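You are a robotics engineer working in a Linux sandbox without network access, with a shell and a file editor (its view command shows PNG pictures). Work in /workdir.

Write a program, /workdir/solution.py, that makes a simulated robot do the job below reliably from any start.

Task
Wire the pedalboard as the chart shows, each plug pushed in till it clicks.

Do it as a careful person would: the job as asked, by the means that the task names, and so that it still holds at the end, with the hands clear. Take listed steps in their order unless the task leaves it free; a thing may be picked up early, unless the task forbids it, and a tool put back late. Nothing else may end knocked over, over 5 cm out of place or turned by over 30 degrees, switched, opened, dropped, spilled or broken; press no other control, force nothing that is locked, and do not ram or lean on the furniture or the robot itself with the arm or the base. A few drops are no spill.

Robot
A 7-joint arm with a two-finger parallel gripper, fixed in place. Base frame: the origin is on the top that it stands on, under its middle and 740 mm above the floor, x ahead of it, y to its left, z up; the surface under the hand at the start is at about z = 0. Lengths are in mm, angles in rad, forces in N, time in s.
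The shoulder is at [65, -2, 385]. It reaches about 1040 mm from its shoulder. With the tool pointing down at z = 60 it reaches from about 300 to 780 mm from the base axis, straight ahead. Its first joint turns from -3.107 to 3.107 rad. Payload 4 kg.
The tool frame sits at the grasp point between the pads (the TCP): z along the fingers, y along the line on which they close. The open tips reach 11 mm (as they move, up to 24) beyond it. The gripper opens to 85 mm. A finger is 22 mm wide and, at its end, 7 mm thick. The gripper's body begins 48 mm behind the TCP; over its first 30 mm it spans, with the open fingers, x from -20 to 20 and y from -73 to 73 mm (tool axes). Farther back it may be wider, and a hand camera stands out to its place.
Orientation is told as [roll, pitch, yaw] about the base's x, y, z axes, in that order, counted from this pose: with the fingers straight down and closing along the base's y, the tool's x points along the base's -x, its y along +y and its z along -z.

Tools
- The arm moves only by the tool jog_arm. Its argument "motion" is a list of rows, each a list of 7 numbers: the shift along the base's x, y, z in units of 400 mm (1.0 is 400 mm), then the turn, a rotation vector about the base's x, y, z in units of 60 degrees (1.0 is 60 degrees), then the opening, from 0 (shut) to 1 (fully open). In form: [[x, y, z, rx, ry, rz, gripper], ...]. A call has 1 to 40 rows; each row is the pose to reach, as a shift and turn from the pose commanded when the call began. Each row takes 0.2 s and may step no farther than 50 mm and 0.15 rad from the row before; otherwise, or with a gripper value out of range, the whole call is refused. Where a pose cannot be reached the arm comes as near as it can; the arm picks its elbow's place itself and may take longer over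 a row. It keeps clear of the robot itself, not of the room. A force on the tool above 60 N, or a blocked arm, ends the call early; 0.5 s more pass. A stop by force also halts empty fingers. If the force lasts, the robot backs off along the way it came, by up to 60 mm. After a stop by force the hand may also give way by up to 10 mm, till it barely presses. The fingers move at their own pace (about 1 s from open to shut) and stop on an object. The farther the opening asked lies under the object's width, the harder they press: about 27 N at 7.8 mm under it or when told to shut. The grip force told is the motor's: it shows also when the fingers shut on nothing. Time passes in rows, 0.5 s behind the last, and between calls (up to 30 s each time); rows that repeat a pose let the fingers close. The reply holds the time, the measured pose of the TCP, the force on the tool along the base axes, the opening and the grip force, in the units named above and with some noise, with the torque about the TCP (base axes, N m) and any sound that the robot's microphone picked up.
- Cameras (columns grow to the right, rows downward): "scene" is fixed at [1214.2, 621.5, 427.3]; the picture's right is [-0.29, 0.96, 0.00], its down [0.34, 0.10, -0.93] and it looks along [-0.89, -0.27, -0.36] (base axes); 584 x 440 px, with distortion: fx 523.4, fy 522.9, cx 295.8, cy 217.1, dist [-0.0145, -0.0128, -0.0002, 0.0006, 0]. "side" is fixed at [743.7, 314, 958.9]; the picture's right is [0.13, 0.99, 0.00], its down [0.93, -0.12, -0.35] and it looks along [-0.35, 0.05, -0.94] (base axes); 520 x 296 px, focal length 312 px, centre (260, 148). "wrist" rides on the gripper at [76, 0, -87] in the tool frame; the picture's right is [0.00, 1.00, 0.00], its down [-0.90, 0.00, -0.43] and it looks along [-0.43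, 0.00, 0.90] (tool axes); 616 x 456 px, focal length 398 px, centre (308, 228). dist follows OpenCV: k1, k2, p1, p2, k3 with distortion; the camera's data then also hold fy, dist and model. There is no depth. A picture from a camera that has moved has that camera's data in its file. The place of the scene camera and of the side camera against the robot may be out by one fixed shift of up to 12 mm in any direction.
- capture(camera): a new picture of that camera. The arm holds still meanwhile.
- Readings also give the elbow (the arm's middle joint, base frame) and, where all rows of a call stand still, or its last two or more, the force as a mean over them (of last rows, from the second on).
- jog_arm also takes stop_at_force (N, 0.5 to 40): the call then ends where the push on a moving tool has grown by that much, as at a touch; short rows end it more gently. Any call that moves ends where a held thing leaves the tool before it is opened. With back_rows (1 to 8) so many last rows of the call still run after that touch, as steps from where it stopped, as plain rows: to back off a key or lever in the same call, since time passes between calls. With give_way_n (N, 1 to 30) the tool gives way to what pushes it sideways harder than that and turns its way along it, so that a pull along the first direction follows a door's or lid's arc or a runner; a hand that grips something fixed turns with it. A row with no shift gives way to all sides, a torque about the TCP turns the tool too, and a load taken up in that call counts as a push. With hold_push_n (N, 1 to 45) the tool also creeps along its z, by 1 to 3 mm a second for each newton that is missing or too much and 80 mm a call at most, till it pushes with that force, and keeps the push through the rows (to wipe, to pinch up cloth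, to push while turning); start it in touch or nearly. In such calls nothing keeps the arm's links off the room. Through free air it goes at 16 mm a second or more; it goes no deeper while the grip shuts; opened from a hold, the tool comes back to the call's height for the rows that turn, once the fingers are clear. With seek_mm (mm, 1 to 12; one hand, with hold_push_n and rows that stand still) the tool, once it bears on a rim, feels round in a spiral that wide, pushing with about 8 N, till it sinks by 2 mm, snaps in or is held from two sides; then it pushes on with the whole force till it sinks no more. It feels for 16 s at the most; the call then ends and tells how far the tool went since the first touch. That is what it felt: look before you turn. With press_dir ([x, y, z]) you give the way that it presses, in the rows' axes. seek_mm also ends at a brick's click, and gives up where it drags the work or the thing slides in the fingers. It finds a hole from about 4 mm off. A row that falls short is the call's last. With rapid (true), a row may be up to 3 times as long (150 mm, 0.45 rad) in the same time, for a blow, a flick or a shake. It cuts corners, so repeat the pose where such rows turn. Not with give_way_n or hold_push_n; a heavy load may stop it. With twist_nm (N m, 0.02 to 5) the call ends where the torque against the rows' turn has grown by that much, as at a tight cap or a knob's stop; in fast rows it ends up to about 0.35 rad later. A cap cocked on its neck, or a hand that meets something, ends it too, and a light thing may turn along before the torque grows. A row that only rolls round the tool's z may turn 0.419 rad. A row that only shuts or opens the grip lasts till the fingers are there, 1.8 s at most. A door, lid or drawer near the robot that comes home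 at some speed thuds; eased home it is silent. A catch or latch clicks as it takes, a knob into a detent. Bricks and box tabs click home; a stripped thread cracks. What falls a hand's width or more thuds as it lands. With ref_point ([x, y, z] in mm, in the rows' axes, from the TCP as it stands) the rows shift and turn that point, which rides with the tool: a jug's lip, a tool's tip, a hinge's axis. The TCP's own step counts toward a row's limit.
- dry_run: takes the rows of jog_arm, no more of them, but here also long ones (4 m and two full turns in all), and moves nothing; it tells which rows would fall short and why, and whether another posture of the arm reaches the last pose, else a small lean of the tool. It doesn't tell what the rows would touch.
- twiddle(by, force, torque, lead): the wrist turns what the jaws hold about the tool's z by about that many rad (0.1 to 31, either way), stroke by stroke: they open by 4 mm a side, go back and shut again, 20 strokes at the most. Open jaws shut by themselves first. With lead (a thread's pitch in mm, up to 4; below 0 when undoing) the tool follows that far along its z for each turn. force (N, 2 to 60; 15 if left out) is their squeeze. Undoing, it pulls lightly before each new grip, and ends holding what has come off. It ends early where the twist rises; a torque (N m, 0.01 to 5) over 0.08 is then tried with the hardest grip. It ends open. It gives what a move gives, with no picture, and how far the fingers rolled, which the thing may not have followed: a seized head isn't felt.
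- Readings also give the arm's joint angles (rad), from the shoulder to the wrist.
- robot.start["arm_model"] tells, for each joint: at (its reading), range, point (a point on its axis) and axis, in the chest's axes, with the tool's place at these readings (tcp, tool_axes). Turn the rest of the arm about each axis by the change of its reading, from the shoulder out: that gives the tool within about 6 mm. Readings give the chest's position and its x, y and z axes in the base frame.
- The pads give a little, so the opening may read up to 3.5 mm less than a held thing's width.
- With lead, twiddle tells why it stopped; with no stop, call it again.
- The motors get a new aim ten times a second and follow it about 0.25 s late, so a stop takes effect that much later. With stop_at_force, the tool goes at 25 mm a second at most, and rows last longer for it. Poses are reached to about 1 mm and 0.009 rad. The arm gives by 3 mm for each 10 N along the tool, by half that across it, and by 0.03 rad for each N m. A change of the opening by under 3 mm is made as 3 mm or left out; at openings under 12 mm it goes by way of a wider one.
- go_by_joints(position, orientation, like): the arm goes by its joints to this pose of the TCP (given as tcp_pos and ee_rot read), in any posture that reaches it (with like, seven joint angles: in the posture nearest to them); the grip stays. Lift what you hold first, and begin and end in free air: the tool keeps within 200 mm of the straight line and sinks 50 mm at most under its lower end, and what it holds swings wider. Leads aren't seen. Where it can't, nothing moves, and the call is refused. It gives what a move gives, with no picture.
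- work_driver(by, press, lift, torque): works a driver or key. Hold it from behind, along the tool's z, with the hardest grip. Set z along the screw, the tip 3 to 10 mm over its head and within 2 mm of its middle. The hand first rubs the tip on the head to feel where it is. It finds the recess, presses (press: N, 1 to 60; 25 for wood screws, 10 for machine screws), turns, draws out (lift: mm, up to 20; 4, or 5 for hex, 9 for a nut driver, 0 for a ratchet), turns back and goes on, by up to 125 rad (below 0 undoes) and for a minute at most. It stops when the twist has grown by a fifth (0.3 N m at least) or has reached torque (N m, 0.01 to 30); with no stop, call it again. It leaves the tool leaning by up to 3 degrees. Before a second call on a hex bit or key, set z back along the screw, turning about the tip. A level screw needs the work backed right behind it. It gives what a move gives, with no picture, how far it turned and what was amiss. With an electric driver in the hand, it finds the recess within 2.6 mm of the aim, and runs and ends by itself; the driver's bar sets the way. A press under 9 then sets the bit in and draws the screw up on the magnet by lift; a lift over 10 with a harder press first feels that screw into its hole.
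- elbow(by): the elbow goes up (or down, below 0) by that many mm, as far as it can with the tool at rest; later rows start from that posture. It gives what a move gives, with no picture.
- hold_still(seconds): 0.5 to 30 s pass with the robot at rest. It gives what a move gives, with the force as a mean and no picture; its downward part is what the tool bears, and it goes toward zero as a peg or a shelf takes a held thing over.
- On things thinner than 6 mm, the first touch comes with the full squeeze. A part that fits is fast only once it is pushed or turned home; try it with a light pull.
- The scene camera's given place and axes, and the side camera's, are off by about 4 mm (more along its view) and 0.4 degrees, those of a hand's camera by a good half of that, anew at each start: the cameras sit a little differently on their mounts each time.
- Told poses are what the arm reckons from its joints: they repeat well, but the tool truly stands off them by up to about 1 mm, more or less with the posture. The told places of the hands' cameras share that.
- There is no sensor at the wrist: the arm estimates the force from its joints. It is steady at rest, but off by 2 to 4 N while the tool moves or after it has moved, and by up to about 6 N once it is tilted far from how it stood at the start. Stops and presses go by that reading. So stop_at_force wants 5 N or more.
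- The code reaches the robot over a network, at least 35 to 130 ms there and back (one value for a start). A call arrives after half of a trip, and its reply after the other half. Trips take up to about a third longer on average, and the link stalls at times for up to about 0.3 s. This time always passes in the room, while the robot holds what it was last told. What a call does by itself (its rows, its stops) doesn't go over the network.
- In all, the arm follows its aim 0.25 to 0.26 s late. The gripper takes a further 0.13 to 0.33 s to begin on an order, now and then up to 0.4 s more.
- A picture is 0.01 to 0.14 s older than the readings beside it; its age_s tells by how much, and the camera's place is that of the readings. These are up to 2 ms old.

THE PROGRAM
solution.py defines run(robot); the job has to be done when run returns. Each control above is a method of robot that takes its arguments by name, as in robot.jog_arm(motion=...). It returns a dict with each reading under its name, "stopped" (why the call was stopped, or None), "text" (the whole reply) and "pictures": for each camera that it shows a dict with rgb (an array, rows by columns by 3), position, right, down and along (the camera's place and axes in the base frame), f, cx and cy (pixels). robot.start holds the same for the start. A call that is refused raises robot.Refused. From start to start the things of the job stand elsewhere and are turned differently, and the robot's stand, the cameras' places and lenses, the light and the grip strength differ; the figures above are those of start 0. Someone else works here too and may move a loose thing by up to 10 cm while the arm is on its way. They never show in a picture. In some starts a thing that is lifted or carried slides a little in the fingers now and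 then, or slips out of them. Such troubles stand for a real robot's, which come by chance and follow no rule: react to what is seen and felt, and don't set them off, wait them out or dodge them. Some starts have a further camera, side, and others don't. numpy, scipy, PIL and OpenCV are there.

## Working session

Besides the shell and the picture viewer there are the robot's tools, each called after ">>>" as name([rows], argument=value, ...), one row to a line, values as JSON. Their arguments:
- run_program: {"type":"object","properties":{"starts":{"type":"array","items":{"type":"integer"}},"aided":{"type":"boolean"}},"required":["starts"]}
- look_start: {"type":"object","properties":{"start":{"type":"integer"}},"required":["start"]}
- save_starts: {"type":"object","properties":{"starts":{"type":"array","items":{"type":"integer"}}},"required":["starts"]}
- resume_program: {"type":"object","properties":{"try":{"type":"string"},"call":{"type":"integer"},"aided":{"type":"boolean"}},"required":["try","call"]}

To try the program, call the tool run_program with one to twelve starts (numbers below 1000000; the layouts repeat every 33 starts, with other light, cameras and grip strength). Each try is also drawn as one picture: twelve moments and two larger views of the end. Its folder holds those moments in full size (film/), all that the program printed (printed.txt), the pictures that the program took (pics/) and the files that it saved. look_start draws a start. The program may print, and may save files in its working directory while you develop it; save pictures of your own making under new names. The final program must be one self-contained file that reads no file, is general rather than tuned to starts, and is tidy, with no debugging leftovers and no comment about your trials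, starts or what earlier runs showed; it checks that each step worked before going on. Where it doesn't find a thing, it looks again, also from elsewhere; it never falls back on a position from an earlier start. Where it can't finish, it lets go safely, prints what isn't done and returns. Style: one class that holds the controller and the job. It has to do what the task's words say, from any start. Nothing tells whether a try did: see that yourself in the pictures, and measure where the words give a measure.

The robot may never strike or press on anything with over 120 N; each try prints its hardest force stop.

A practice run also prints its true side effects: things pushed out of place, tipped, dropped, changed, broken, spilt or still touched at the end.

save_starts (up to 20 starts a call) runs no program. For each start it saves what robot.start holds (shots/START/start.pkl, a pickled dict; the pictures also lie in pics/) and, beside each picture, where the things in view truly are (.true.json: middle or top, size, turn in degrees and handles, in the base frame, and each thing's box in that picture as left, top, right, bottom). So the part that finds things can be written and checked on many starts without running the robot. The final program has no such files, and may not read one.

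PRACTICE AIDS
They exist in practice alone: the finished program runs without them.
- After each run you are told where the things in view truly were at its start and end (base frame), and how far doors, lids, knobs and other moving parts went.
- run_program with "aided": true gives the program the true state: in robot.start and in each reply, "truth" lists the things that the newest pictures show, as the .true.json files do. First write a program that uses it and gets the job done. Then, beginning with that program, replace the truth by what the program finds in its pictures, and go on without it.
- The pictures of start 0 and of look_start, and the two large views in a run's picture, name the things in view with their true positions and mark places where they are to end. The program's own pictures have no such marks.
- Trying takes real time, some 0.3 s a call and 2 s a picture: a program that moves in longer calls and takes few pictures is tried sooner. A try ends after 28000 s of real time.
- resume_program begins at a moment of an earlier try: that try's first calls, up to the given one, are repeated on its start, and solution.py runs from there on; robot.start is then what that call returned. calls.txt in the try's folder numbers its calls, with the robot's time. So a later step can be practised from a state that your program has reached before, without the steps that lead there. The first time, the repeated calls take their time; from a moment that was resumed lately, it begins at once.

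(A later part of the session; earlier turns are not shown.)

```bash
        hue = cv2.cvtColor(rgb / 255, cv2.COLOR_RGB2HSV)[..., 0]
        masks = {colour: vivid * ((hue - low) % 360 < high - low) for colour, (low, high) in LEAD_HUES.items()}
        masks['white'] = cv2.morphologyEx((1 - vivid) * ramp(cool, .035, .08) * ramp(light, -.3, -.05),
                                          cv2.MORPH_OPEN, np.ones((3, 3), np.uint8))
        masks['leads'] = np.max(list(masks.values()), 0)
        masks['black'] = (1 - vivid) * ramp(-light, .35, .7) * ramp(cool, -.05, .05)
        view['masks'] = {name: mask[:view['clear_rows']] for name, mask in masks.items()}
        return view['masks']

    def likeness(self, view, colour, plugs):
        """How well each plug (u, n, z, heading) matches the view, up to 1; other leads may cross it."""
        masks = self.masks(view)
        centre, axis = self.world(plugs[:, :3])[:, None], heading(plugs[:, 3] + self.board[2])[:, None]
        across = unit(np.cross(axis, self.frame(view)[0] - centre))
        facing = np.cross(across, axis)

        def share(name, spots, hidden=0.):
            along, aside = spots[:, :1], spots[:, 1:]
            points = centre + along * axis + aside * across + np.sqrt((radius(along) ** 2 - aside ** 2).clip(0)) * facing
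            found = self.sample(view, masks[name], points).mean(1)
            if hidden:
                found /= 1 - .8 * self.sample(view, masks['leads'] - masks[colour], points).mean(1).clip(0, hidden)
            return found

        barrel = share(colour, grid([-17.5, -12, -6, 0, 6, 12, 17.5], [-5.5, 0, 5.5]), .45)
        beside = share(colour, np.r_[grid([-15, -5, 5, 15], [-8.5, 8.5]), grid([24], [-5, 0, 5]),
                                     grid([-25], [-6.5, 6.5]), grid([-21], [0])])
        boot = share('black', grid([-21, -25, -29, -33], [-2, 0, 2]), .6)
        return (barrel - .7 * beside) * (.45 + .35 * boot + .2 * share(colour, grid([-38, -42], [0]), .6))

    def find_plugs(self, view, colour):
        """The plugs of one colour that lie on the table in a view, from the left."""
        places = grid(np.arange(-440, 440, 4), np.arange(-400, 60, 4), [LYING_Z])
        places = places[self.in_sight(view, self.world(places)) & ((places[:, 1] < -8) | (abs(places[:, 0]) > 265))]
        filled = self.sample(view, self.masks(view)[colour], self.world(places[:, None] + grid([-4, 0, 4], [-4, 0, 4], [0])))
        places = places[filled.mean(1) > .45][:800]
        if not len(places):
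            return []

        def score(trials):
            return self.likeness(view, colour, np.insert(trials, 2, LYING_Z, 1))

        trials = (places[:, None] * [1, 1, 0] + np.arange(0, 360, 12)[:, None] * DEG * UP).reshape(-1, 3)
        trials, scores = climb(score, trials[np.argsort(-score(trials))[:90]], [1, 1, .035], (2.5, 1.5, 1, .6, .4))
        camera, plugs = self.local(self.frame(view)[0]), []
        for u, n, way in trials[scores > .42]:
            raised = camera + ([u, n, LYING_Z] - camera) * (camera[2] - JACK_Z) / (camera[2] - LYING_Z)
            in_jack = any(own == colour and abs(raised[0] - JACKS[jack]) < 9 and raised[1] > -52
                          for jack, own in self.plugged.items())
            if not in_jack and all(np.hypot(u - plug[0], n - plug[1]) > 13 for plug in plugs):
                plugs.append(np.array([u, n, LYING_Z, way]))
        return sorted(plugs[:self.loose_count(colour)], key=lambda plug: plug[0])

    def loose_count(self, colour):
        return 2 - list(self.plugged.values()).count(colour)

    def overview(self, u, n=-180, z=320):
        """Looks down on the leads and the jacks, and keeps track of both."""
        for _ in range(2):
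            self.travel(self.leg([u, n, z], carried=CAMERA))
            view = self.look()
            if self.follow_board(view):
                break
            self.find_board()
        for colour in LEAD_COLOURS:
            plugs = self.find_plugs(view, colour) if self.loose_count(colour) else []
            if len(plugs) == self.loose_count(colour) or (plugs and colour not in self.lying):
                self.lying[colour] = plugs
        return view

    def locate(self, colour, side):
        """Finds the lead's leftmost (0) or rightmost (-1) loose plug; returns it with two views of it, or None."""
        def beside(plug):
            nearer = np.linalg.norm((self.world(plug[:3]) - self.shoulder)[:2]) > 520
            toward = np.sign(self.local(self.shoulder)[0] - plug[0])
            return plug[0] + 130 * (toward if nearer else -toward), min(plug[1] - 70, -160)

        places = [beside(plug) for plug in self.lying.get(colour, [])[::side or 1][:1]]
        found = []
        for place in places + [(0, -180, 400), (-170, -150), (150, -170), (0, -300, 380), (-230, -70, 300)]:
            wide = self.overview(*place)
            found = max(self.find_plugs(wide, colour), found, key=len)
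            if len(found) >= self.loose_count(colour):
                break
        if not found:
            return None
        self.lying[colour] = found
        plug = found[side]
        ends = self.world(plug[:3] + heading(plug[3]) * [[-45], [25]])
        if abs(self.local(wide['position'])[0] - plug[0]) < 80 or not self.in_sight(wide, ends).all():
            wide = self.overview(*beside(plug))
        self.travel(self.leg([plug[0], plug[1] - 42, 208], carried=CAMERA))
        top = self.look()
        near = [other for other in self.find_plugs(top, colour) if np.hypot(*(other - plug)[:2]) < 14]
        plugs, scores = climb(lambda trials: self.likeness(top, colour, trials) + self.likeness(wide, colour, trials)
                              - .01 * abs(trials[:, 2] - LYING_Z) - (trials[:, 2] < LYING_Z),
                              np.array(near + [plug]), [1, 1, 2, .035], (2, 2, 1, 1, .5, .3))
        if scores[0] < .8 or self.likeness(top, colour, plugs[:1])[0] < .3:
            return None
        return plugs[0], (wide, top)

    def jack_gap(self, view, jack):
        """How far the plug in a jack stands off its seat, or None if it doesn't show."""
        gaps = np.arange(-4, 28, .5)
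        scores = np.max([self.likeness(view, self.plugged[jack], grid([JACKS[jack] + aside], PIN - TIP - gaps, [JACK_Z], [np.pi / 2]))
                         for aside in (-1, 0, 1)], 0)
        return gaps[scores > .93 * scores.max()].mean() if scores.max() > .4 else None

    def fit_held(self, view):
        """Fits the held plug's outline to a view and updates the hold; returns the share of it that matches."""
        position, attitude = view['tool']
        image = np.sqrt(view['rgb'].astype(np.float32))
        sides = grid([-33, -31, -29, -27, -25, -17, -15.5, 10, 13, 16], [-90, 90])
        rims = [(place, angle, size) for place, size in ((-35.3, 2.5), (-19, 4.7), (19.3, 6.5)) for angle in range(-24, 25, 12)]
        place, angle, size = np.r_[np.c_[sides, radius(sides[:, 0])], rims].T[..., None]
        is_rim = np.arange(len(place)) >= len(sides)
        offsets = np.arange(-12, 12.1, .15)

        def outline(hold):
            centre, axis = position + attitude @ hold[:3], attitude @ [-np.cos(hold[3]), 0, np.sin(hold[3])]
            across = unit(np.cross(axis, self.frame(view)[0] - centre))
            points = centre + place * axis + size * (np.sin(angle * DEG) * across + np.cos(angle * DEG) * np.cross(across, axis))
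            return points, np.where(is_rim[:, None], axis, across)

        def edges(points, ways):
            profiles = self.sample(view, image, points[:, None] + offsets[:, None] * ways[:, None])
            return np.linalg.norm(cv2.GaussianBlur(np.gradient(profiles, axis=1), (0, 1), 1.6), axis=-1)

        results = []
        for tilt in (0, -.1, .1, -.22, .22):
            hold = self.hold + [0, 0, 0, tilt]
            points, ways = outline(hold)
            strength = np.sqrt(edges(points, ways)[is_rim]).reshape(3, 5, -1).mean(1)
            strength = cv2.blur(cv2.dilate(strength, np.ones((1, 9))).prod(0)[None], (9, 1))[0]
            hold[:3] += offsets[strength.argmax()] * ways[-1] @ attitude
            for reach in (2, 1, .7):
                points, ways = outline(hold)
                strength = edges(points, ways)
                near = (strength * np.exp(-.5 * (offsets / reach) ** 2)).argmax(1)[:, None] + np.arange(-4, 5)
                near = near.clip(0, len(offsets) - 1)
                peaks = np.take_along_axis(strength, near, 1) + 1e-3
                found = self.project(view, points + np.average(offsets[near], 1, peaks ** 4)[:, None] * ways)
                normals = unit(self.project(view, points + ways) - self.project(view, points))
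                weights = ramp(peaks[:, 4], .03, .15)
                fit = least_squares(lambda trial: np.r_[2 * weights * ((self.project(view, outline(trial)[0]) - found) * normals).sum(1),
                                                        (trial - self.hold) / [8, 2, 1.5, .04]],
                                    hold, loss='cauchy', x_scale=[1, 1, 1, .02])
                hold = fit.x
            match = weights * np.exp(-.5 * (fit.fun[:-4] / 2) ** 2)
            results.append(((match[is_rim].mean() + match[~is_rim].mean()) / 2 - .15 * abs(tilt), hold))
        match, self.hold = max(results, key=lambda result: result[0])
        return match

    # ---- Picking and laying down

    def clutter(self, view, colour, plug):
        """Mask of everything in a view that is not table, less the given plug."""
        masks = self.masks(view)

        def stripe(plug, start, end, size):
            axis = heading(plug[3])
            ring = grid([-1, 0, 1], [-1, 0, 1], [-1, 0, 1])
            ring = unit(ring[ring.any(1)]) * size
            points = np.concatenate([plug[:3] + axis * place + ring for place in (start, end)])
            mask = np.zeros(masks['black'].shape, np.float32)
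            return cv2.fillConvexPoly(mask, cv2.convexHull(np.rint(self.project(view, self.world(points))).astype(np.int32)), 1)

        own = np.max([stripe(plug, -17, 17, 9.5), stripe(plug, -42, 48, 6.5)], 0)
        pin = stripe(plug, 20, 48, 6.5)
        foreign = np.max([masks[other] * (1 - pin * (other == 'white')) for other in LEAD_COLOURS if other != colour], 0)
        parts = [foreign, np.maximum(masks[colour], masks['black'] * .8) * (1 - own)]
        parts += [stripe(other, 22, 46, 3.2) for plugs in self.lying.values() for other in plugs
                  if np.hypot(*(other - plug)[:2]) > 13]
        return cv2.GaussianBlur(ramp(np.max(parts, 0), .3, .8), (0, 0), 1)

    def collides(self, position, attitude, opening):
        """Whether the fingers or the hand would meet the board or a plug in a jack."""
        x, y, height = grid([-1, 0, 1], np.linspace(-1, 1, 13), np.arange(0, 100, 6)).T
        x = x * np.interp(height, [37, 45, 70, 100], [11, 14, 20, 25])
        y = y * (opening / 2 + np.interp(height, [0, 25, 45, 58, 100], [7, 14, 31, 31, 40]))
        u, n, z = self.local(position + np.c_[x, y, TIPS - height] @ attitude.T).T
        by_plug = (abs(u[:, None] - JACKS[list(self.plugged)]) < 9).any(1)
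        return ((abs(u) < 258) & (n > -2) & (z < 88) | by_plug & (n > -55) & (abs(z - JACK_Z) < 9)).any()

    def plan_grip(self, plug, occupied, failed):
        """Chooses the grip and the way in that keep the fingers clearest of other plugs and cords."""
        axis = heading(self.board[2] + plug[3])
        plans = []
        for place, lean, opening, cost in GRIPS:
            point = plug[:3] + place * heading(plug[3])
            attitude = self.attitude(point, plug[3], lean, 21 * UP)
            sink = -attitude[2, 2]

            def lowest(half_width):
                return 11 * abs(attitude[2, 0]) + (half_width + 7) * abs(attitude[2, 1])

            size = float(radius(np.array(place)))
            opening -= 2 * (7 - size) * .7
            depth = min((plug[2] - .3 - lowest(size)) / sink, 7)
            position = self.world(point) - (TIPS - depth) * attitude[:, 2]
            bite = depth + 8 * abs(np.tan(lean))
            firm = size == 7 and bite > 2.2 and lean < 20 * DEG
            cost += 4 * ramp(-bite, -4.5, 1) + 2 * (size == 7 and not firm)
            cost += 20 * self.collides(position, attitude, opening)
            reach = np.linalg.norm(position + attitude @ WRIST - self.shoulder)
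            cost += .5 * abs(reach - np.clip(reach, WRIST_REACH[0] - 5, WRIST_REACH[1] + 5))
            beside = opening / 2 + np.array([.5, 3.5, 6.5])
            pads = grid(np.linspace(-11, 11, 7), np.r_[-beside, beside], TIPS - np.array([3, 9]))
            cost += 40 * occupied(position + pads.reshape(-1, 2, 3) @ attitude.T).max(1).mean()
            column = grid(np.linspace(-13, 13, 8), np.linspace(-1, 1, 11) * (opening / 2 + 7), TIPS - np.arange(21, 52, 6))
            for along, aside, detour in ENTRIES:
                entry = along * axis + aside * np.cross(UP, axis)
                hanging = occupied(position + entry + column.reshape(-1, 6, 3) @ attitude.T).max(1).mean()
                total = cost + detour + 25 * hanging
                total += sum(.6 * (place == old[0]) + .6 * ((along, aside) == old[1:]) + ((place, along, aside) == old)
                             for old in failed)
                if detour and self.collides(position + entry + BRUSH_Z * UP, attitude, opening):
                    total += 20
                plans.append(dict(cost=total, key=(place, along, aside), position=position, attitude=attitude, entry=entry,
                                  opening=opening, firm=firm, width=2 * size, rest=lowest(opening / 2) - lowest(size)))
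        return min(plans, key=lambda plan: plan['cost'])

    def pick(self, plug, plan):
        """Takes a lying plug by the planned grip; False, with the hand withdrawn, if it isn't in the fingers."""
        position, attitude, opening = plan['position'], plan['attitude'], plan['opening']
        back = attitude[:, 2] / attitude[2, 2]

        def leg(height, entry, step):
            return position + entry + back * height, attitude, opening, step

        above = leg(122 - position[2], plan['entry'], 30)
        self.travel(above)
        self.move(above, leg(68, plan['entry'], 30))
        rest = plan['rest'] + 1
        arrived = self.move(leg(BRUSH_Z, plan['entry'], 5), leg(BRUSH_Z, 0, 5), leg(rest, 0, 3), stop_at_force=8)
        if arrived or np.linalg.norm(self.pose()[0] - position - back * rest) < 2:
            self.move((position, attitude, opening, 5))
            self.grip(0)
            if abs(self.reply['grip_width'] - plan['width'] - .2) < (1 if plan['width'] == 14 else 2.5):
                reached, reached_attitude = self.pose()
                axis = heading(self.board[2] + plug[3]) @ reached_attitude
                self.hold = np.r_[(self.world(plug[:3]) - reached) @ reached_attitude * [1, 0, 1], np.arctan2(axis[2], -axis[0])]
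                return True
        self.release(opening)
        return False

    def holding(self):
        return self.reply['grip_width'] > 5

    def held_leg(self, point, way=90 * DEG, step=10):
        """The leg that lays the held plug level, with its barrel at a point of the board frame."""
        return self.leg(point, way, self.hold[3] + .012, self.hold[:3], 0, step)

    def carry(self, goal, way=90 * DEG):
        """Lifts the held plug clear of the board, takes it over the cords and lowers it to the goal."""
        position, attitude = self.aim
        start = self.local(position + attitude @ self.hold[:3])
        tip = self.local(position + attitude @ (self.hold[:3] + TIP * np.array([-np.cos(self.hold[3]), 0, np.sin(self.hold[3])])))
        used = JACKS[list(self.plugged)]

        def passes(first, second, margin):
            return ((used > min(first, second) - margin) & (used < max(first, second) + margin)).any()

        room = (60 if passes(start[0], tip[0], 14) and start[2] < JACK_Z - 8 else 12) + max(tip[1], start[1])
        out = -heading(self.board[2] + np.pi / 2) * max(room, 0)
        height = 72 if passes(start[0], goal[0], 28) else max(goal[2] + 8, 28)
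        turning = np.array([start[0], min(start[1] - max(room, 0), -62), height])
        legs = [(position + out + 4 * UP, attitude, 0, 8), (position + out + (height - start[2]) * UP, attitude, 0, 10)]
        legs += [(legs[-1][0] + self.world(turning) - self.world([*turning[:1], start[1] - max(room, 0), height]), attitude, 0, 10),
                 self.held_leg([goal[0], goal[1], height], way), self.held_leg(goal, way, 5)]
        return self.move(*legs, stop_at_force=11) and self.holding()

    def release(self, opening=22):
        self.hold = None
        self.grip(opening)
        self.withdraw()

    def lay_down(self, goal=None):
        """Lays the held plug on the table, at the goal (u, n) or else right below, and lets go."""
        if goal is not None and self.holding():
            self.carry([*goal, 24])
        if self.holding():
            position, attitude = self.aim
            corners = grid([-11, 11], [-18, 18], [TIPS]) @ attitude.T
            drop = min((position + attitude @ self.hold[:3])[2] - LYING_Z, position[2] + corners[:, 2].min()) - 1
            out = heading(self.board[2] + np.pi / 2) * max(self.local(position)[1] + 80, 0) * (goal is None)
            self.move((position - out, attitude, 0, 8), (position - out - drop * UP, attitude, 0, 4), stop_at_force=7)
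        self.release()

    def free_spot(self, plug, occupied, low, high):
        """A place (u, n) between low and high where a plug can lie clear of the others and in easy reach."""
        def cost(spot):
            point = np.array([*spot, LYING_Z])
            crowd = occupied(self.world(point + grid(np.arange(-20, 21, 4), np.arange(-34, 48, 4), [0]))[:, None]).mean()
            roll = np.arcsin(self.attitude(point, 90 * DEG, 10 * DEG, 21 * UP)[2, 1])
            return 15 * crowd + (roll / (10 * DEG)) ** 2 + np.hypot(*(spot - plug[:2])) / 100

        return min(grid(np.arange(low, high + 1, 10), np.arange(-150, -74, 15)), key=cost)

    # ---- Plugging in

    def push(self, depth):
        """Pushes the held plug on from the given depth, yielding sideways, till it clicks or is at its end."""
        ahead, start = heading(self.board[2] + np.pi / 2), self.pose()[0]
        self.heard.clear()
        sent, step = 0, PIN + 5 - depth
        while True:
            moving = self.nudge(ahead * step, 4, give_way_n=3)
            sent, step = sent + step, 2.5
            gone = (self.pose()[0] - start) @ ahead
            clicked = any('snap' in sound or 'click' in sound for sound in self.heard)
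            if clicked or not moving or depth + gone > PIN + 5 or sent - gone > 19:
                break
        if moving:
            self.nudge(-ahead * max(sent - gone - 1, 0), 6)
        self.aim = self.pose()
        return clicked

    def insert(self, colour, jack):
        """Takes the held plug to a jack and pushes it in; the hand ends empty and withdrawn."""
        def at(depth, miss=(0, 0)):
            return np.array([JACKS[jack] + miss[0], depth - TIP, JACK_Z + miss[1]])

        if not self.carry(at(-15)):
            return self.lay_down()
        for miss in ((0, 0), (0, 0), (0, -2.5), (0, 2.5)):
            view = self.look()
            jacks, pixels = self.find_jacks(view, 9)
            if len(jacks):
                self.adjust([(view, jacks, pixels)], 4)
            if self.fit_held(view) < .4 or not -8 * DEG < self.hold[3] < 30 * DEG or self.hold[2] > TIPS:
                break
            position, attitude, _, _ = self.held_leg(at(PIN / 2, miss))
            ahead = heading(self.board[2] + np.pi / 2)
            position = position - ahead * PIN / 2
            self.move((position - 7 * ahead, attitude, 0, 5))
            reached, reached_attitude = self.pose()
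            self.move((self.aim[0] + position - 4 * ahead - reached, attitude @ reached_attitude.T @ self.aim[1], 0, 5))
            self.nudge(16 * ahead, 3, stop_at_force=7)
            depth = (self.pose()[0] - position) @ ahead
            if not self.holding():
                break
            if depth > 7.5:
                self.plugged[jack] = colour
                if self.push(depth):
                    self.clicked.add(jack)
                return self.release()
            self.aim = self.pose()
            self.move(self.held_leg(at(-15), step=5))
        self.lay_down()

    def press_home(self, jack, gap):
        """Takes hold of a plug that stands in its jack and pushes it the rest of the way."""
        point, carried = np.array([JACKS[jack], PIN - TIP - gap - 4, JACK_Z]), 12 * UP
        position, attitude, _, _ = self.leg(point, lean=8 * DEG, carried=carried)
        back = attitude[:, 2] / attitude[2, 2]
        self.travel((position + 70 * back, attitude, 23, 30))
        self.grip(23)
        if self.move((position, attitude, 23, 4), stop_at_force=8):
            self.grip(0)
            if abs(self.reply['grip_width'] - 14.2) < 1 and self.push(PIN - gap):
                self.clicked.add(jack)
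        self.release()

    # ---- The job

    def fetch(self, colour, side, failed):
        """Picks up a loose plug; returns it, whether the grip will do for plugging in, and the obstacle map."""
        located = self.locate(colour, side)
        if not located:
            return None
        plug, views = located
        clutters = [self.clutter(view, colour, plug) for view in views]

        def occupied(points):
            return np.min([self.sample(view, mask, points, outside=1) for view, mask in zip(views, clutters)], 0)

        plan = self.plan_grip(plug, occupied, failed)
        if self.pick(plug, plan):
            return plug, plan['firm'], occupied
        failed.append(plan['key'])
        return None

    def set_aside(self, colour, edge):
        """Moves a lead to the left of the given u, where the cords of the others won't hang over it."""
        failed = []
        for _ in range(5):
            plugs = self.lying[colour]
            if plugs[-1][0] < edge - 12:
                return
            side, limit = (0, edge - 70) if len(plugs) > 1 and plugs[0][0] > edge - 55 else (-1, edge - 25)
            taken = self.fetch(colour, side, failed)
            if taken:
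                self.lay_down(self.free_spot(taken[0], taken[2], limit - 10, limit))
                self.overview(limit + 80)

    def plug_in(self, colour, side, jack, stays_left):
        """Gets a plug of the lead clicked into the jack, mending whatever goes amiss on the way."""
        failed, moved = [], False
        for _ in range(8):
            if jack in self.plugged and jack not in self.clicked:
                view = self.overview(JACKS[jack], -130, 230)
                gap = self.jack_gap(view, jack) if jack in self.plugged else None
                if gap is None:
                    self.plugged.pop(jack, None)
                else:
                    self.press_home(jack, gap)
            elif jack not in self.plugged:
                taken = self.fetch(colour, side, failed)
                if taken and taken[1]:
                    self.insert(colour, jack)
                elif taken:
                    plug, _, occupied = taken
                    used = JACKS[list(self.plugged) or [jack]]
                    low, high = (used.min() - 70, used.min() - 30) if stays_left else (used.max() + 45, used.max() + 145)
                    self.lay_down(self.free_spot(plug, occupied, low, high))
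            if jack in self.clicked:
                return

    def inspect(self):
        """Looks along the jacks and forgets the click of every plug that stands off its seat."""
        for u in (-125, 0, 125):
            view = self.overview(u, -125, 240)
            for jack in list(self.clicked):
                gap = self.jack_gap(view, jack) if abs(JACKS[jack] - u) < 70 else None
                if gap is not None and gap > 4:
                    self.clicked.discard(jack)

    def wire(self, lines):
        """Short lines go in from the left, each with the next lead; the longest goes last, over the others."""
        for place in ((0, -190, 410), (-130, -190), (130, -190), (0, -290, 400)):
            if sum(len(plugs) for plugs in self.lying.values()) < 2 * len(lines):
                self.overview(*place)
        colours = sorted(self.lying, key=lambda colour: np.mean(self.lying[colour], 0)[0])
        if len(colours) < len(lines):
            raise LookupError('too few leads were found')
        *short, longest = sorted(lines, key=lambda line: (line[1] - line[0], line[0]))
        self.set_aside(colours[0], JACKS[min(lines)[0]])
        steps = [(colour, 0, jack, False) for colour, line in zip(colours[1:], short) for jack in line]
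        steps += [(colours[0], -1, jack, True) for jack in longest[::-1]]
        for _ in range(3):
            for colour, side, jack, stays_left in steps:
                if jack not in self.clicked:
                    self.plug_in(colour, side, jack, stays_left)
            self.inspect()
            if len(self.clicked) == len(steps):
                return

    def run(self):
        lines = []
        try:
            lines = self.survey()
            self.wire(lines)
        except (LookupError, self.robot.Refused) as trouble:
            print('Stopped early:', trouble)
            if self.hold is not None:
                self.lay_down()
        missing = [jack for line in lines for jack in line if jack not in self.clicked]
        for jack in missing:
            print(f"Not done: {('IN', 'OUT')[jack % 2]} of the {PEDAL_COLOURS[self.pedals[jack // 2]]} pedal.")
        if not lines:
            print('Not done: no lead is plugged in.')
        elif not missing:
            print('All plugs have clicked in.')


def run(robot):
    Wiring(robot).run()
E
cat > dev.py <<'E'


# ======== development wrapper ========
import pickle, sys, time, traceback, contextlib
class Dev(Wiring):
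    def __init__(s,robot):
        super().__init__(robot); s.k=0; s.t0=time.time(); s.truth=None
    def say(s,*a): print(f"[{s.reply['time_s']:.0f}]",*a)
    def note(s,r):
        s.k+=1
        if r.get('heard'): s.say('HEARD',r['heard'])
        if r.get('truth') and 'pictures' in r and r['pictures']: s.truth=r['truth']
        return super().note(r)
    def jog(s,steps,**o):
        ok=super().jog(steps,**o); l=s.reply; m,M=s.pose()
        if s.board is not None:
            A=turn(UP*s.board[2])
            print('    jog#%d'%s.k,len(steps),' '.join(f'{k[:4]}={v}' for k,v in o.items()),'at',s.local(m).round(1),'err',((m-s.aim[0])@A).round(1),np.degrees(np.linalg.norm(rotvec(M@s.aim[1].T))).round(1),'F',(np.array(l['contact_force'])@A).round(1),'w',l['grip_width'],'J',np.round(l['joint angles'],1).tolist(),'STOP '+l['stopped'][:70] if l['stopped'] else l['text'].split(']]')[-1][:130].replace('\n','|'))
        return ok
    def tplugs(s):
        out=[]
        for x in s.truth or []:
            if 'plug' in x['name']:
                tl=(x['tilt']-90)*DEG; d=heading(np.array((x['yaw']+90)*DEG)); sg=np.sign(d@heading(s.board[2]+np.pi/2)) or 1; d=d*sg*np.cos(tl)-UP*np.sin(tl)
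                out.append((x['name'][0],s.local(np.array(x['centre'])-7*d),d@turn(UP*s.board[2])))
        return sorted(out,key=lambda p:p[1][0])
    def look(s):
        v=super().look(); v['k']=s.k; who=sys._getframe(1).f_code.co_name
        pickle.dump(dict({k:x for k,x in v.items() if k!='rgb'},who=who,truth=s.truth,width=s.reply['grip_width'],state={k:getattr(s,k) for k in('board','mount','pedals','tint','lying','plugged','clicked','hold','shoulder')}),open(f'v{s.k:03d}.pkl','wb'))
        print('   LOOK#%d'%s.k,who,' '.join(f"{c}({p[0]:.0f},{p[1]:.0f},{p[2]:.0f};{np.degrees(np.arctan2(d[1],d[0])):.0f})" for c,p,d in s.tplugs()) if who=='overview' else '')
        return v
    def adjust(s,sg,spread,calibrate=False):
        b=s.board.copy(); super().adjust(sg,spread,calibrate); d=(s.board-b); d[:2]=(d*[1,1,0]@turn(UP*b[2]))[:2]
        print('   BOARD' if np.hypot(*d[:2])>2.5 and spread<10 else '   board',sg[-1][1].tolist(),(d*[1,1,1/DEG]).round(2),s.mount.round(3) if calibrate else '')
    def search_board(s,v): r=super().search_board(v); s.say('SEARCH',*r); return r
    def read_chart(s,v): r=super().read_chart(v); s.say('CHART',r); return r
    def follow_board(s,v):
        r=super().follow_board(v)
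        if not r: s.say('BOARD LOST')
        return r
    def locate(s,c,side):
        r=super().locate(c,side)
        if r:
            p=r[0]; T=[t for t in s.tplugs() if t[0]==c[0]]; e=''
            if T: t=min(T,key=lambda t:np.linalg.norm(t[1]-p[:3])); e=f'err {(p[:3]-t[1]).round(1)} {np.degrees(wrap(p[3]-np.arctan2(t[2][1],t[2][0]))):.0f}'
            s.say('LOCATE',c,(p*[1,1,1,1/DEG]).round(),e)
        else: s.say('LOCATE',c,'NONE')
        return r
    def plan_grip(s,*a):
        p=super().plan_grip(*a); R=p['attitude']; s.say('PLAN',p['key'],'cost %.1f'%p['cost'],'open %.0f'%p['opening'],'lean %.0f roll %.0f'%(np.degrees(np.arcsin(abs(R[2,0]))),np.degrees(np.arcsin(R[2,1]))),'firm' if p['firm'] else 'LOOSE'); return p
    def pick(s,*a):
        r=super().pick(*a)
        if not r: s.say('PICK FAILED')
        return r
    def fit_held(s,v):
        h=s.hold.copy(); r=super().fit_held(v); p,R=v['tool']; tip=s.local(p+R@(s.hold[:3]+TIP*np.array([-np.cos(s.hold[3]),0,np.sin(s.hold[3])]))); e=''
        T=s.tplugs()
        if T: t=min(T,key=lambda t:np.linalg.norm(t[1]+49*t[2]-tip)); e=(tip-t[1]-49*t[2]).round(1)
        s.say('HELD %.2f'%r,(s.hold*[1,1,1,1/DEG]).round(1),'moved',((s.hold-h)*[1,1,1,1/DEG]).round(1),'tiperr',e); return r
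    def carry(s,*a):
        r=super().carry(*a)
        if not r: s.say('CARRY FAILED')
        return r
    def push(s,d):
        s.peak=0; r=super().push(d); s.say('PUSH from %.0f peak %.0f'%(d,s.peak),'click' if r else 'NO CLICK'); return r
    def nudge(s,*a,**o):
        r=super().nudge(*a,**o); s.peak=max(getattr(s,'peak',0),np.linalg.norm(s.reply['contact_force'])); return r
    def lay_down(s,g=None): s.say('LAY',g); super().lay_down(g)
    def jack_gap(s,v,j): r=super().jack_gap(v,j); print('   gap',j,r if r is None else round(r,1)); return r
    def press_home(s,j,g): s.say('PRESS',j,g); super().press_home(j,g)
    def plug_in(s,*a): s.say('STEP',*a[:3],'real %.0f'%(time.time()-s.t0)); super().plug_in(*a)
def run(robot):
    with open('log.txt','w',buffering=1) as f, contextlib.redirect_stdout(f):
        np.set_printoptions(suppress=True,linewidth=200); d=Dev(robot)
        try: d.run()
        except Exception: traceback.print_exc(file=f)
        d.say('END',sorted(d.clicked),'real %.0f'%(time.time()-d.t0))
    print(len(d.clicked),'clicked')
E
cat > off.py <<'E'
import pickle,glob,cv2,numpy as np,types
import core
from core import *
def blank(**k):
    s=Wiring.__new__(Wiring); s.__dict__.update(mount=np.zeros(6),board=None,pedals=None,tint=None,lying={},plugged={},clicked=set(),hold=None,shoulder=np.array([60,0,385.])); s.__dict__.update(k); return s
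def old(f):
    v=pickle.load(open(f,'rb')); s=blank(board=v['board'],mount=v['mount']); p,R=v['tool']
    v['clear_rows']=int(s.project(v,p+R@[11,0,np.interp(v['width'],[20,85],[24.3,12])])[1])-3
    return s,v
def new(run,k):
    v=pickle.load(open(f'runs/{run}/v{k:03d}.pkl','rb')); v['rgb']=cv2.imread(f'runs/{run}/pics/{k:03d}_wrist.png')[...,::-1].copy()
    return blank(**v['state']),v
E
cat > t5.py <<'E'
from off import *
import time
np.set_printoptions(suppress=True,linewidth=200)
for st in (0,8,20,27):
    s,v=old(f'runs/008_start{st}/v001_survey.pkl'); t=time.time()
    s.board,m,s.pedals=s.search_board(v); sg=(v,*s.find_jacks(v,25)); s.adjust([sg],30); print(m,s.pedals,sg[1],s.read_chart(v),round(time.time()-t,1)); ped=s.pedals
    s,v=old(f'runs/008_start{st}/v011_over.pkl'); s.pedals=ped; t=time.time(); print(s.follow_board(v)); s.plugged={1:'red'}
    for c in LEAD_COLOURS: s.lying[c]=s.find_plugs(v,c)
    print(s.lying,s.jack_gap(v,1),round(time.time()-t,1))
    s2,v2=old(f'runs/008_start{st}/v012_pre.pkl'); plug=s.find_plugs(v2,'yellow')[0]; t=time.time()
    cl=[s.clutter(x,'yellow',plug) for x in(v,v2)]
    occ=lambda P:np.min([s.sample(x,m,P,outside=1) for x,m in zip((v,v2),cl)],0)
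    p=s.plan_grip(plug,occ,[]); print({k:p[k] for k in('cost','key','opening','firm','rest')},s.local(p['position']),round(time.time()-t,1), s.free_spot(plug,occ,-100,0),round(time.time()-t,1))
    s,v=old(f'runs/008_start{st}/v014_front.pkl'); s.hold=np.array([-3,0,21,.26]); t=time.time(); print(s.fit_held(v),s.hold,s.find_jacks(v,9)[0],round(time.time()-t,1))
E
python t5.py
```

```text
coarse [346.         518.           0.79775804] 8.357142857142858 [5 3 0 2 1 4]
coarse [359.         514.           0.79594487] 8.785714285714285 [5 3 0 2 1 4]
coarse [501.         126.           6.24537214] 9.0 [5 3 0 2 1 4]
coarse [500.         123.           6.24937214] 8.642857142857142 [5 3 0 2 1 4]
coarse [476.    130.     -0.044] 7.999999999999999 [5 3 0 2 1 4]
coarse [501.         124.           6.24137214] 8.5 [5 3 0 2 1 4]
coarse [657.    174.      0.036] 8.642857142857142 [5 3 0 2 1 4]
coarse [634.    164.      0.044] 8.571428571428573 [5 3 0 2 1 4]
8.785714285714285 [5 3 0 2 1 4] [ 0  1  2  3  4  5  6  7  8  9 10 11] [(3, 5), (1, 3), (4, 1), (2, 4), (0, 2)] 0.5
True
{'red': [array([-267.1       ,  -54.9       ,    7.        ,    1.77995559])], 'yellow': [array([-146.        ,  -83.6       ,    7.        ,    1.41413706]), array([-98.5       , -91.1       ,   7.        ,   1.42407657])], 'green': [], 'blue': [array([ -39.6       , -103.4       ,    7.        ,    4.47872972]), array([   5.5       , -116.        ,    7.        ,    4.39822972])], 'white': []} 1.25 0.8
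{'cost': np.float64(0.0), 'key': (-3, 0, 0), 'opening': 23.0, 'firm': True, 'rest': np.float64(2.220446049250313e-16)} [-146.11666665  -89.69347862   26.14095835] 0.3 [-70. -75.] 0.4
0.8765998890833449 [-2.78203549  1.29626907 20.0862596   0.25721091] [0 3] 0.4
8.571428571428573 [5 3 0 2 1 4] [ 0  1  2  3  4  5  6  7  8  9 10 11] [(3, 5), (1, 3), (4, 1), (2, 4), (0, 2)] 0.5
True
{'red': [], 'yellow': [array([-79.5       , -91.4       ,   7.        ,   1.65507657]), array([-30.5       , -98.6       ,   7.        ,   1.09619755])], 'green': [], 'blue': [array([   1.        , -111.6       ,    7.        ,    4.70216923])], 'white': []} -0.25 0.7
{'cost': np.float64(0.0), 'key': (-3, 0, 0), 'opening': 23.0, 'firm': True, 'rest': np.float64(0.0)} [-79.04139903 -96.96497365  26.14095835] 0.2 [-80. -90.] 0.3
0.8453300905453118 [-1.71932335 -0.83909399 19.75217175  0.28620233] [3] 0.3
8.642857142857142 [5 3 0 2 1 4] [ 0  1  2  3  4  5  6  7  8  9 10 11] [(3, 5), (1, 3), (4, 1), (2, 4), (0, 2)] 0.5
True
{'red': [array([-265.1       ,  -65.5       ,    7.        ,    1.91295559])], 'yellow': [], 'green': [], 'blue': [array([  3.5       , -97.6       ,   7.        ,   2.05995559])], 'white': []} 1.5 0.7
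{'cost': np.float64(1.2), 'key': (-7, -12, 0), 'opening': 23.0, 'firm': True, 'rest': np.float64(0.0)} [ -93.36072045 -179.23181465   26.14095835] 0.4 [-100. -150.] 0.5
0.9361409140120176 [-4.19877685  0.75418405 21.3077981   0.26391022] [0 3] 0.4
8.5 [5 3 0 2 1 4] [ 0  1  2  3  4  5  6  7  8  9 10 11] [(3, 5), (1, 3), (4, 1), (2, 4), (0, 2)] 0.5
True
{'red': [array([-268.4       ,  -67.6       ,    7.        ,    1.90945559])], 'yellow': [], 'green': [], 'blue': [array([ -10.5       , -102.5       ,    7.        ,    1.41357657]), array([  36.4       , -109.9       ,    7.        ,    4.51722972])], 'white': []} 0.25 0.7
{'cost': np.float64(1.6), 'key': (-3, 23, 0), 'opening': 23.0, 'firm': True, 'rest': np.float64(0.0)} [-140.37513272 -138.9711003    26.14095835] 0.3 [ -60. -135.] 0.3
0.9162066272504457 [-2.50711738  0.76320047 23.56444713  0.27155539] [0 3] 0.3
```

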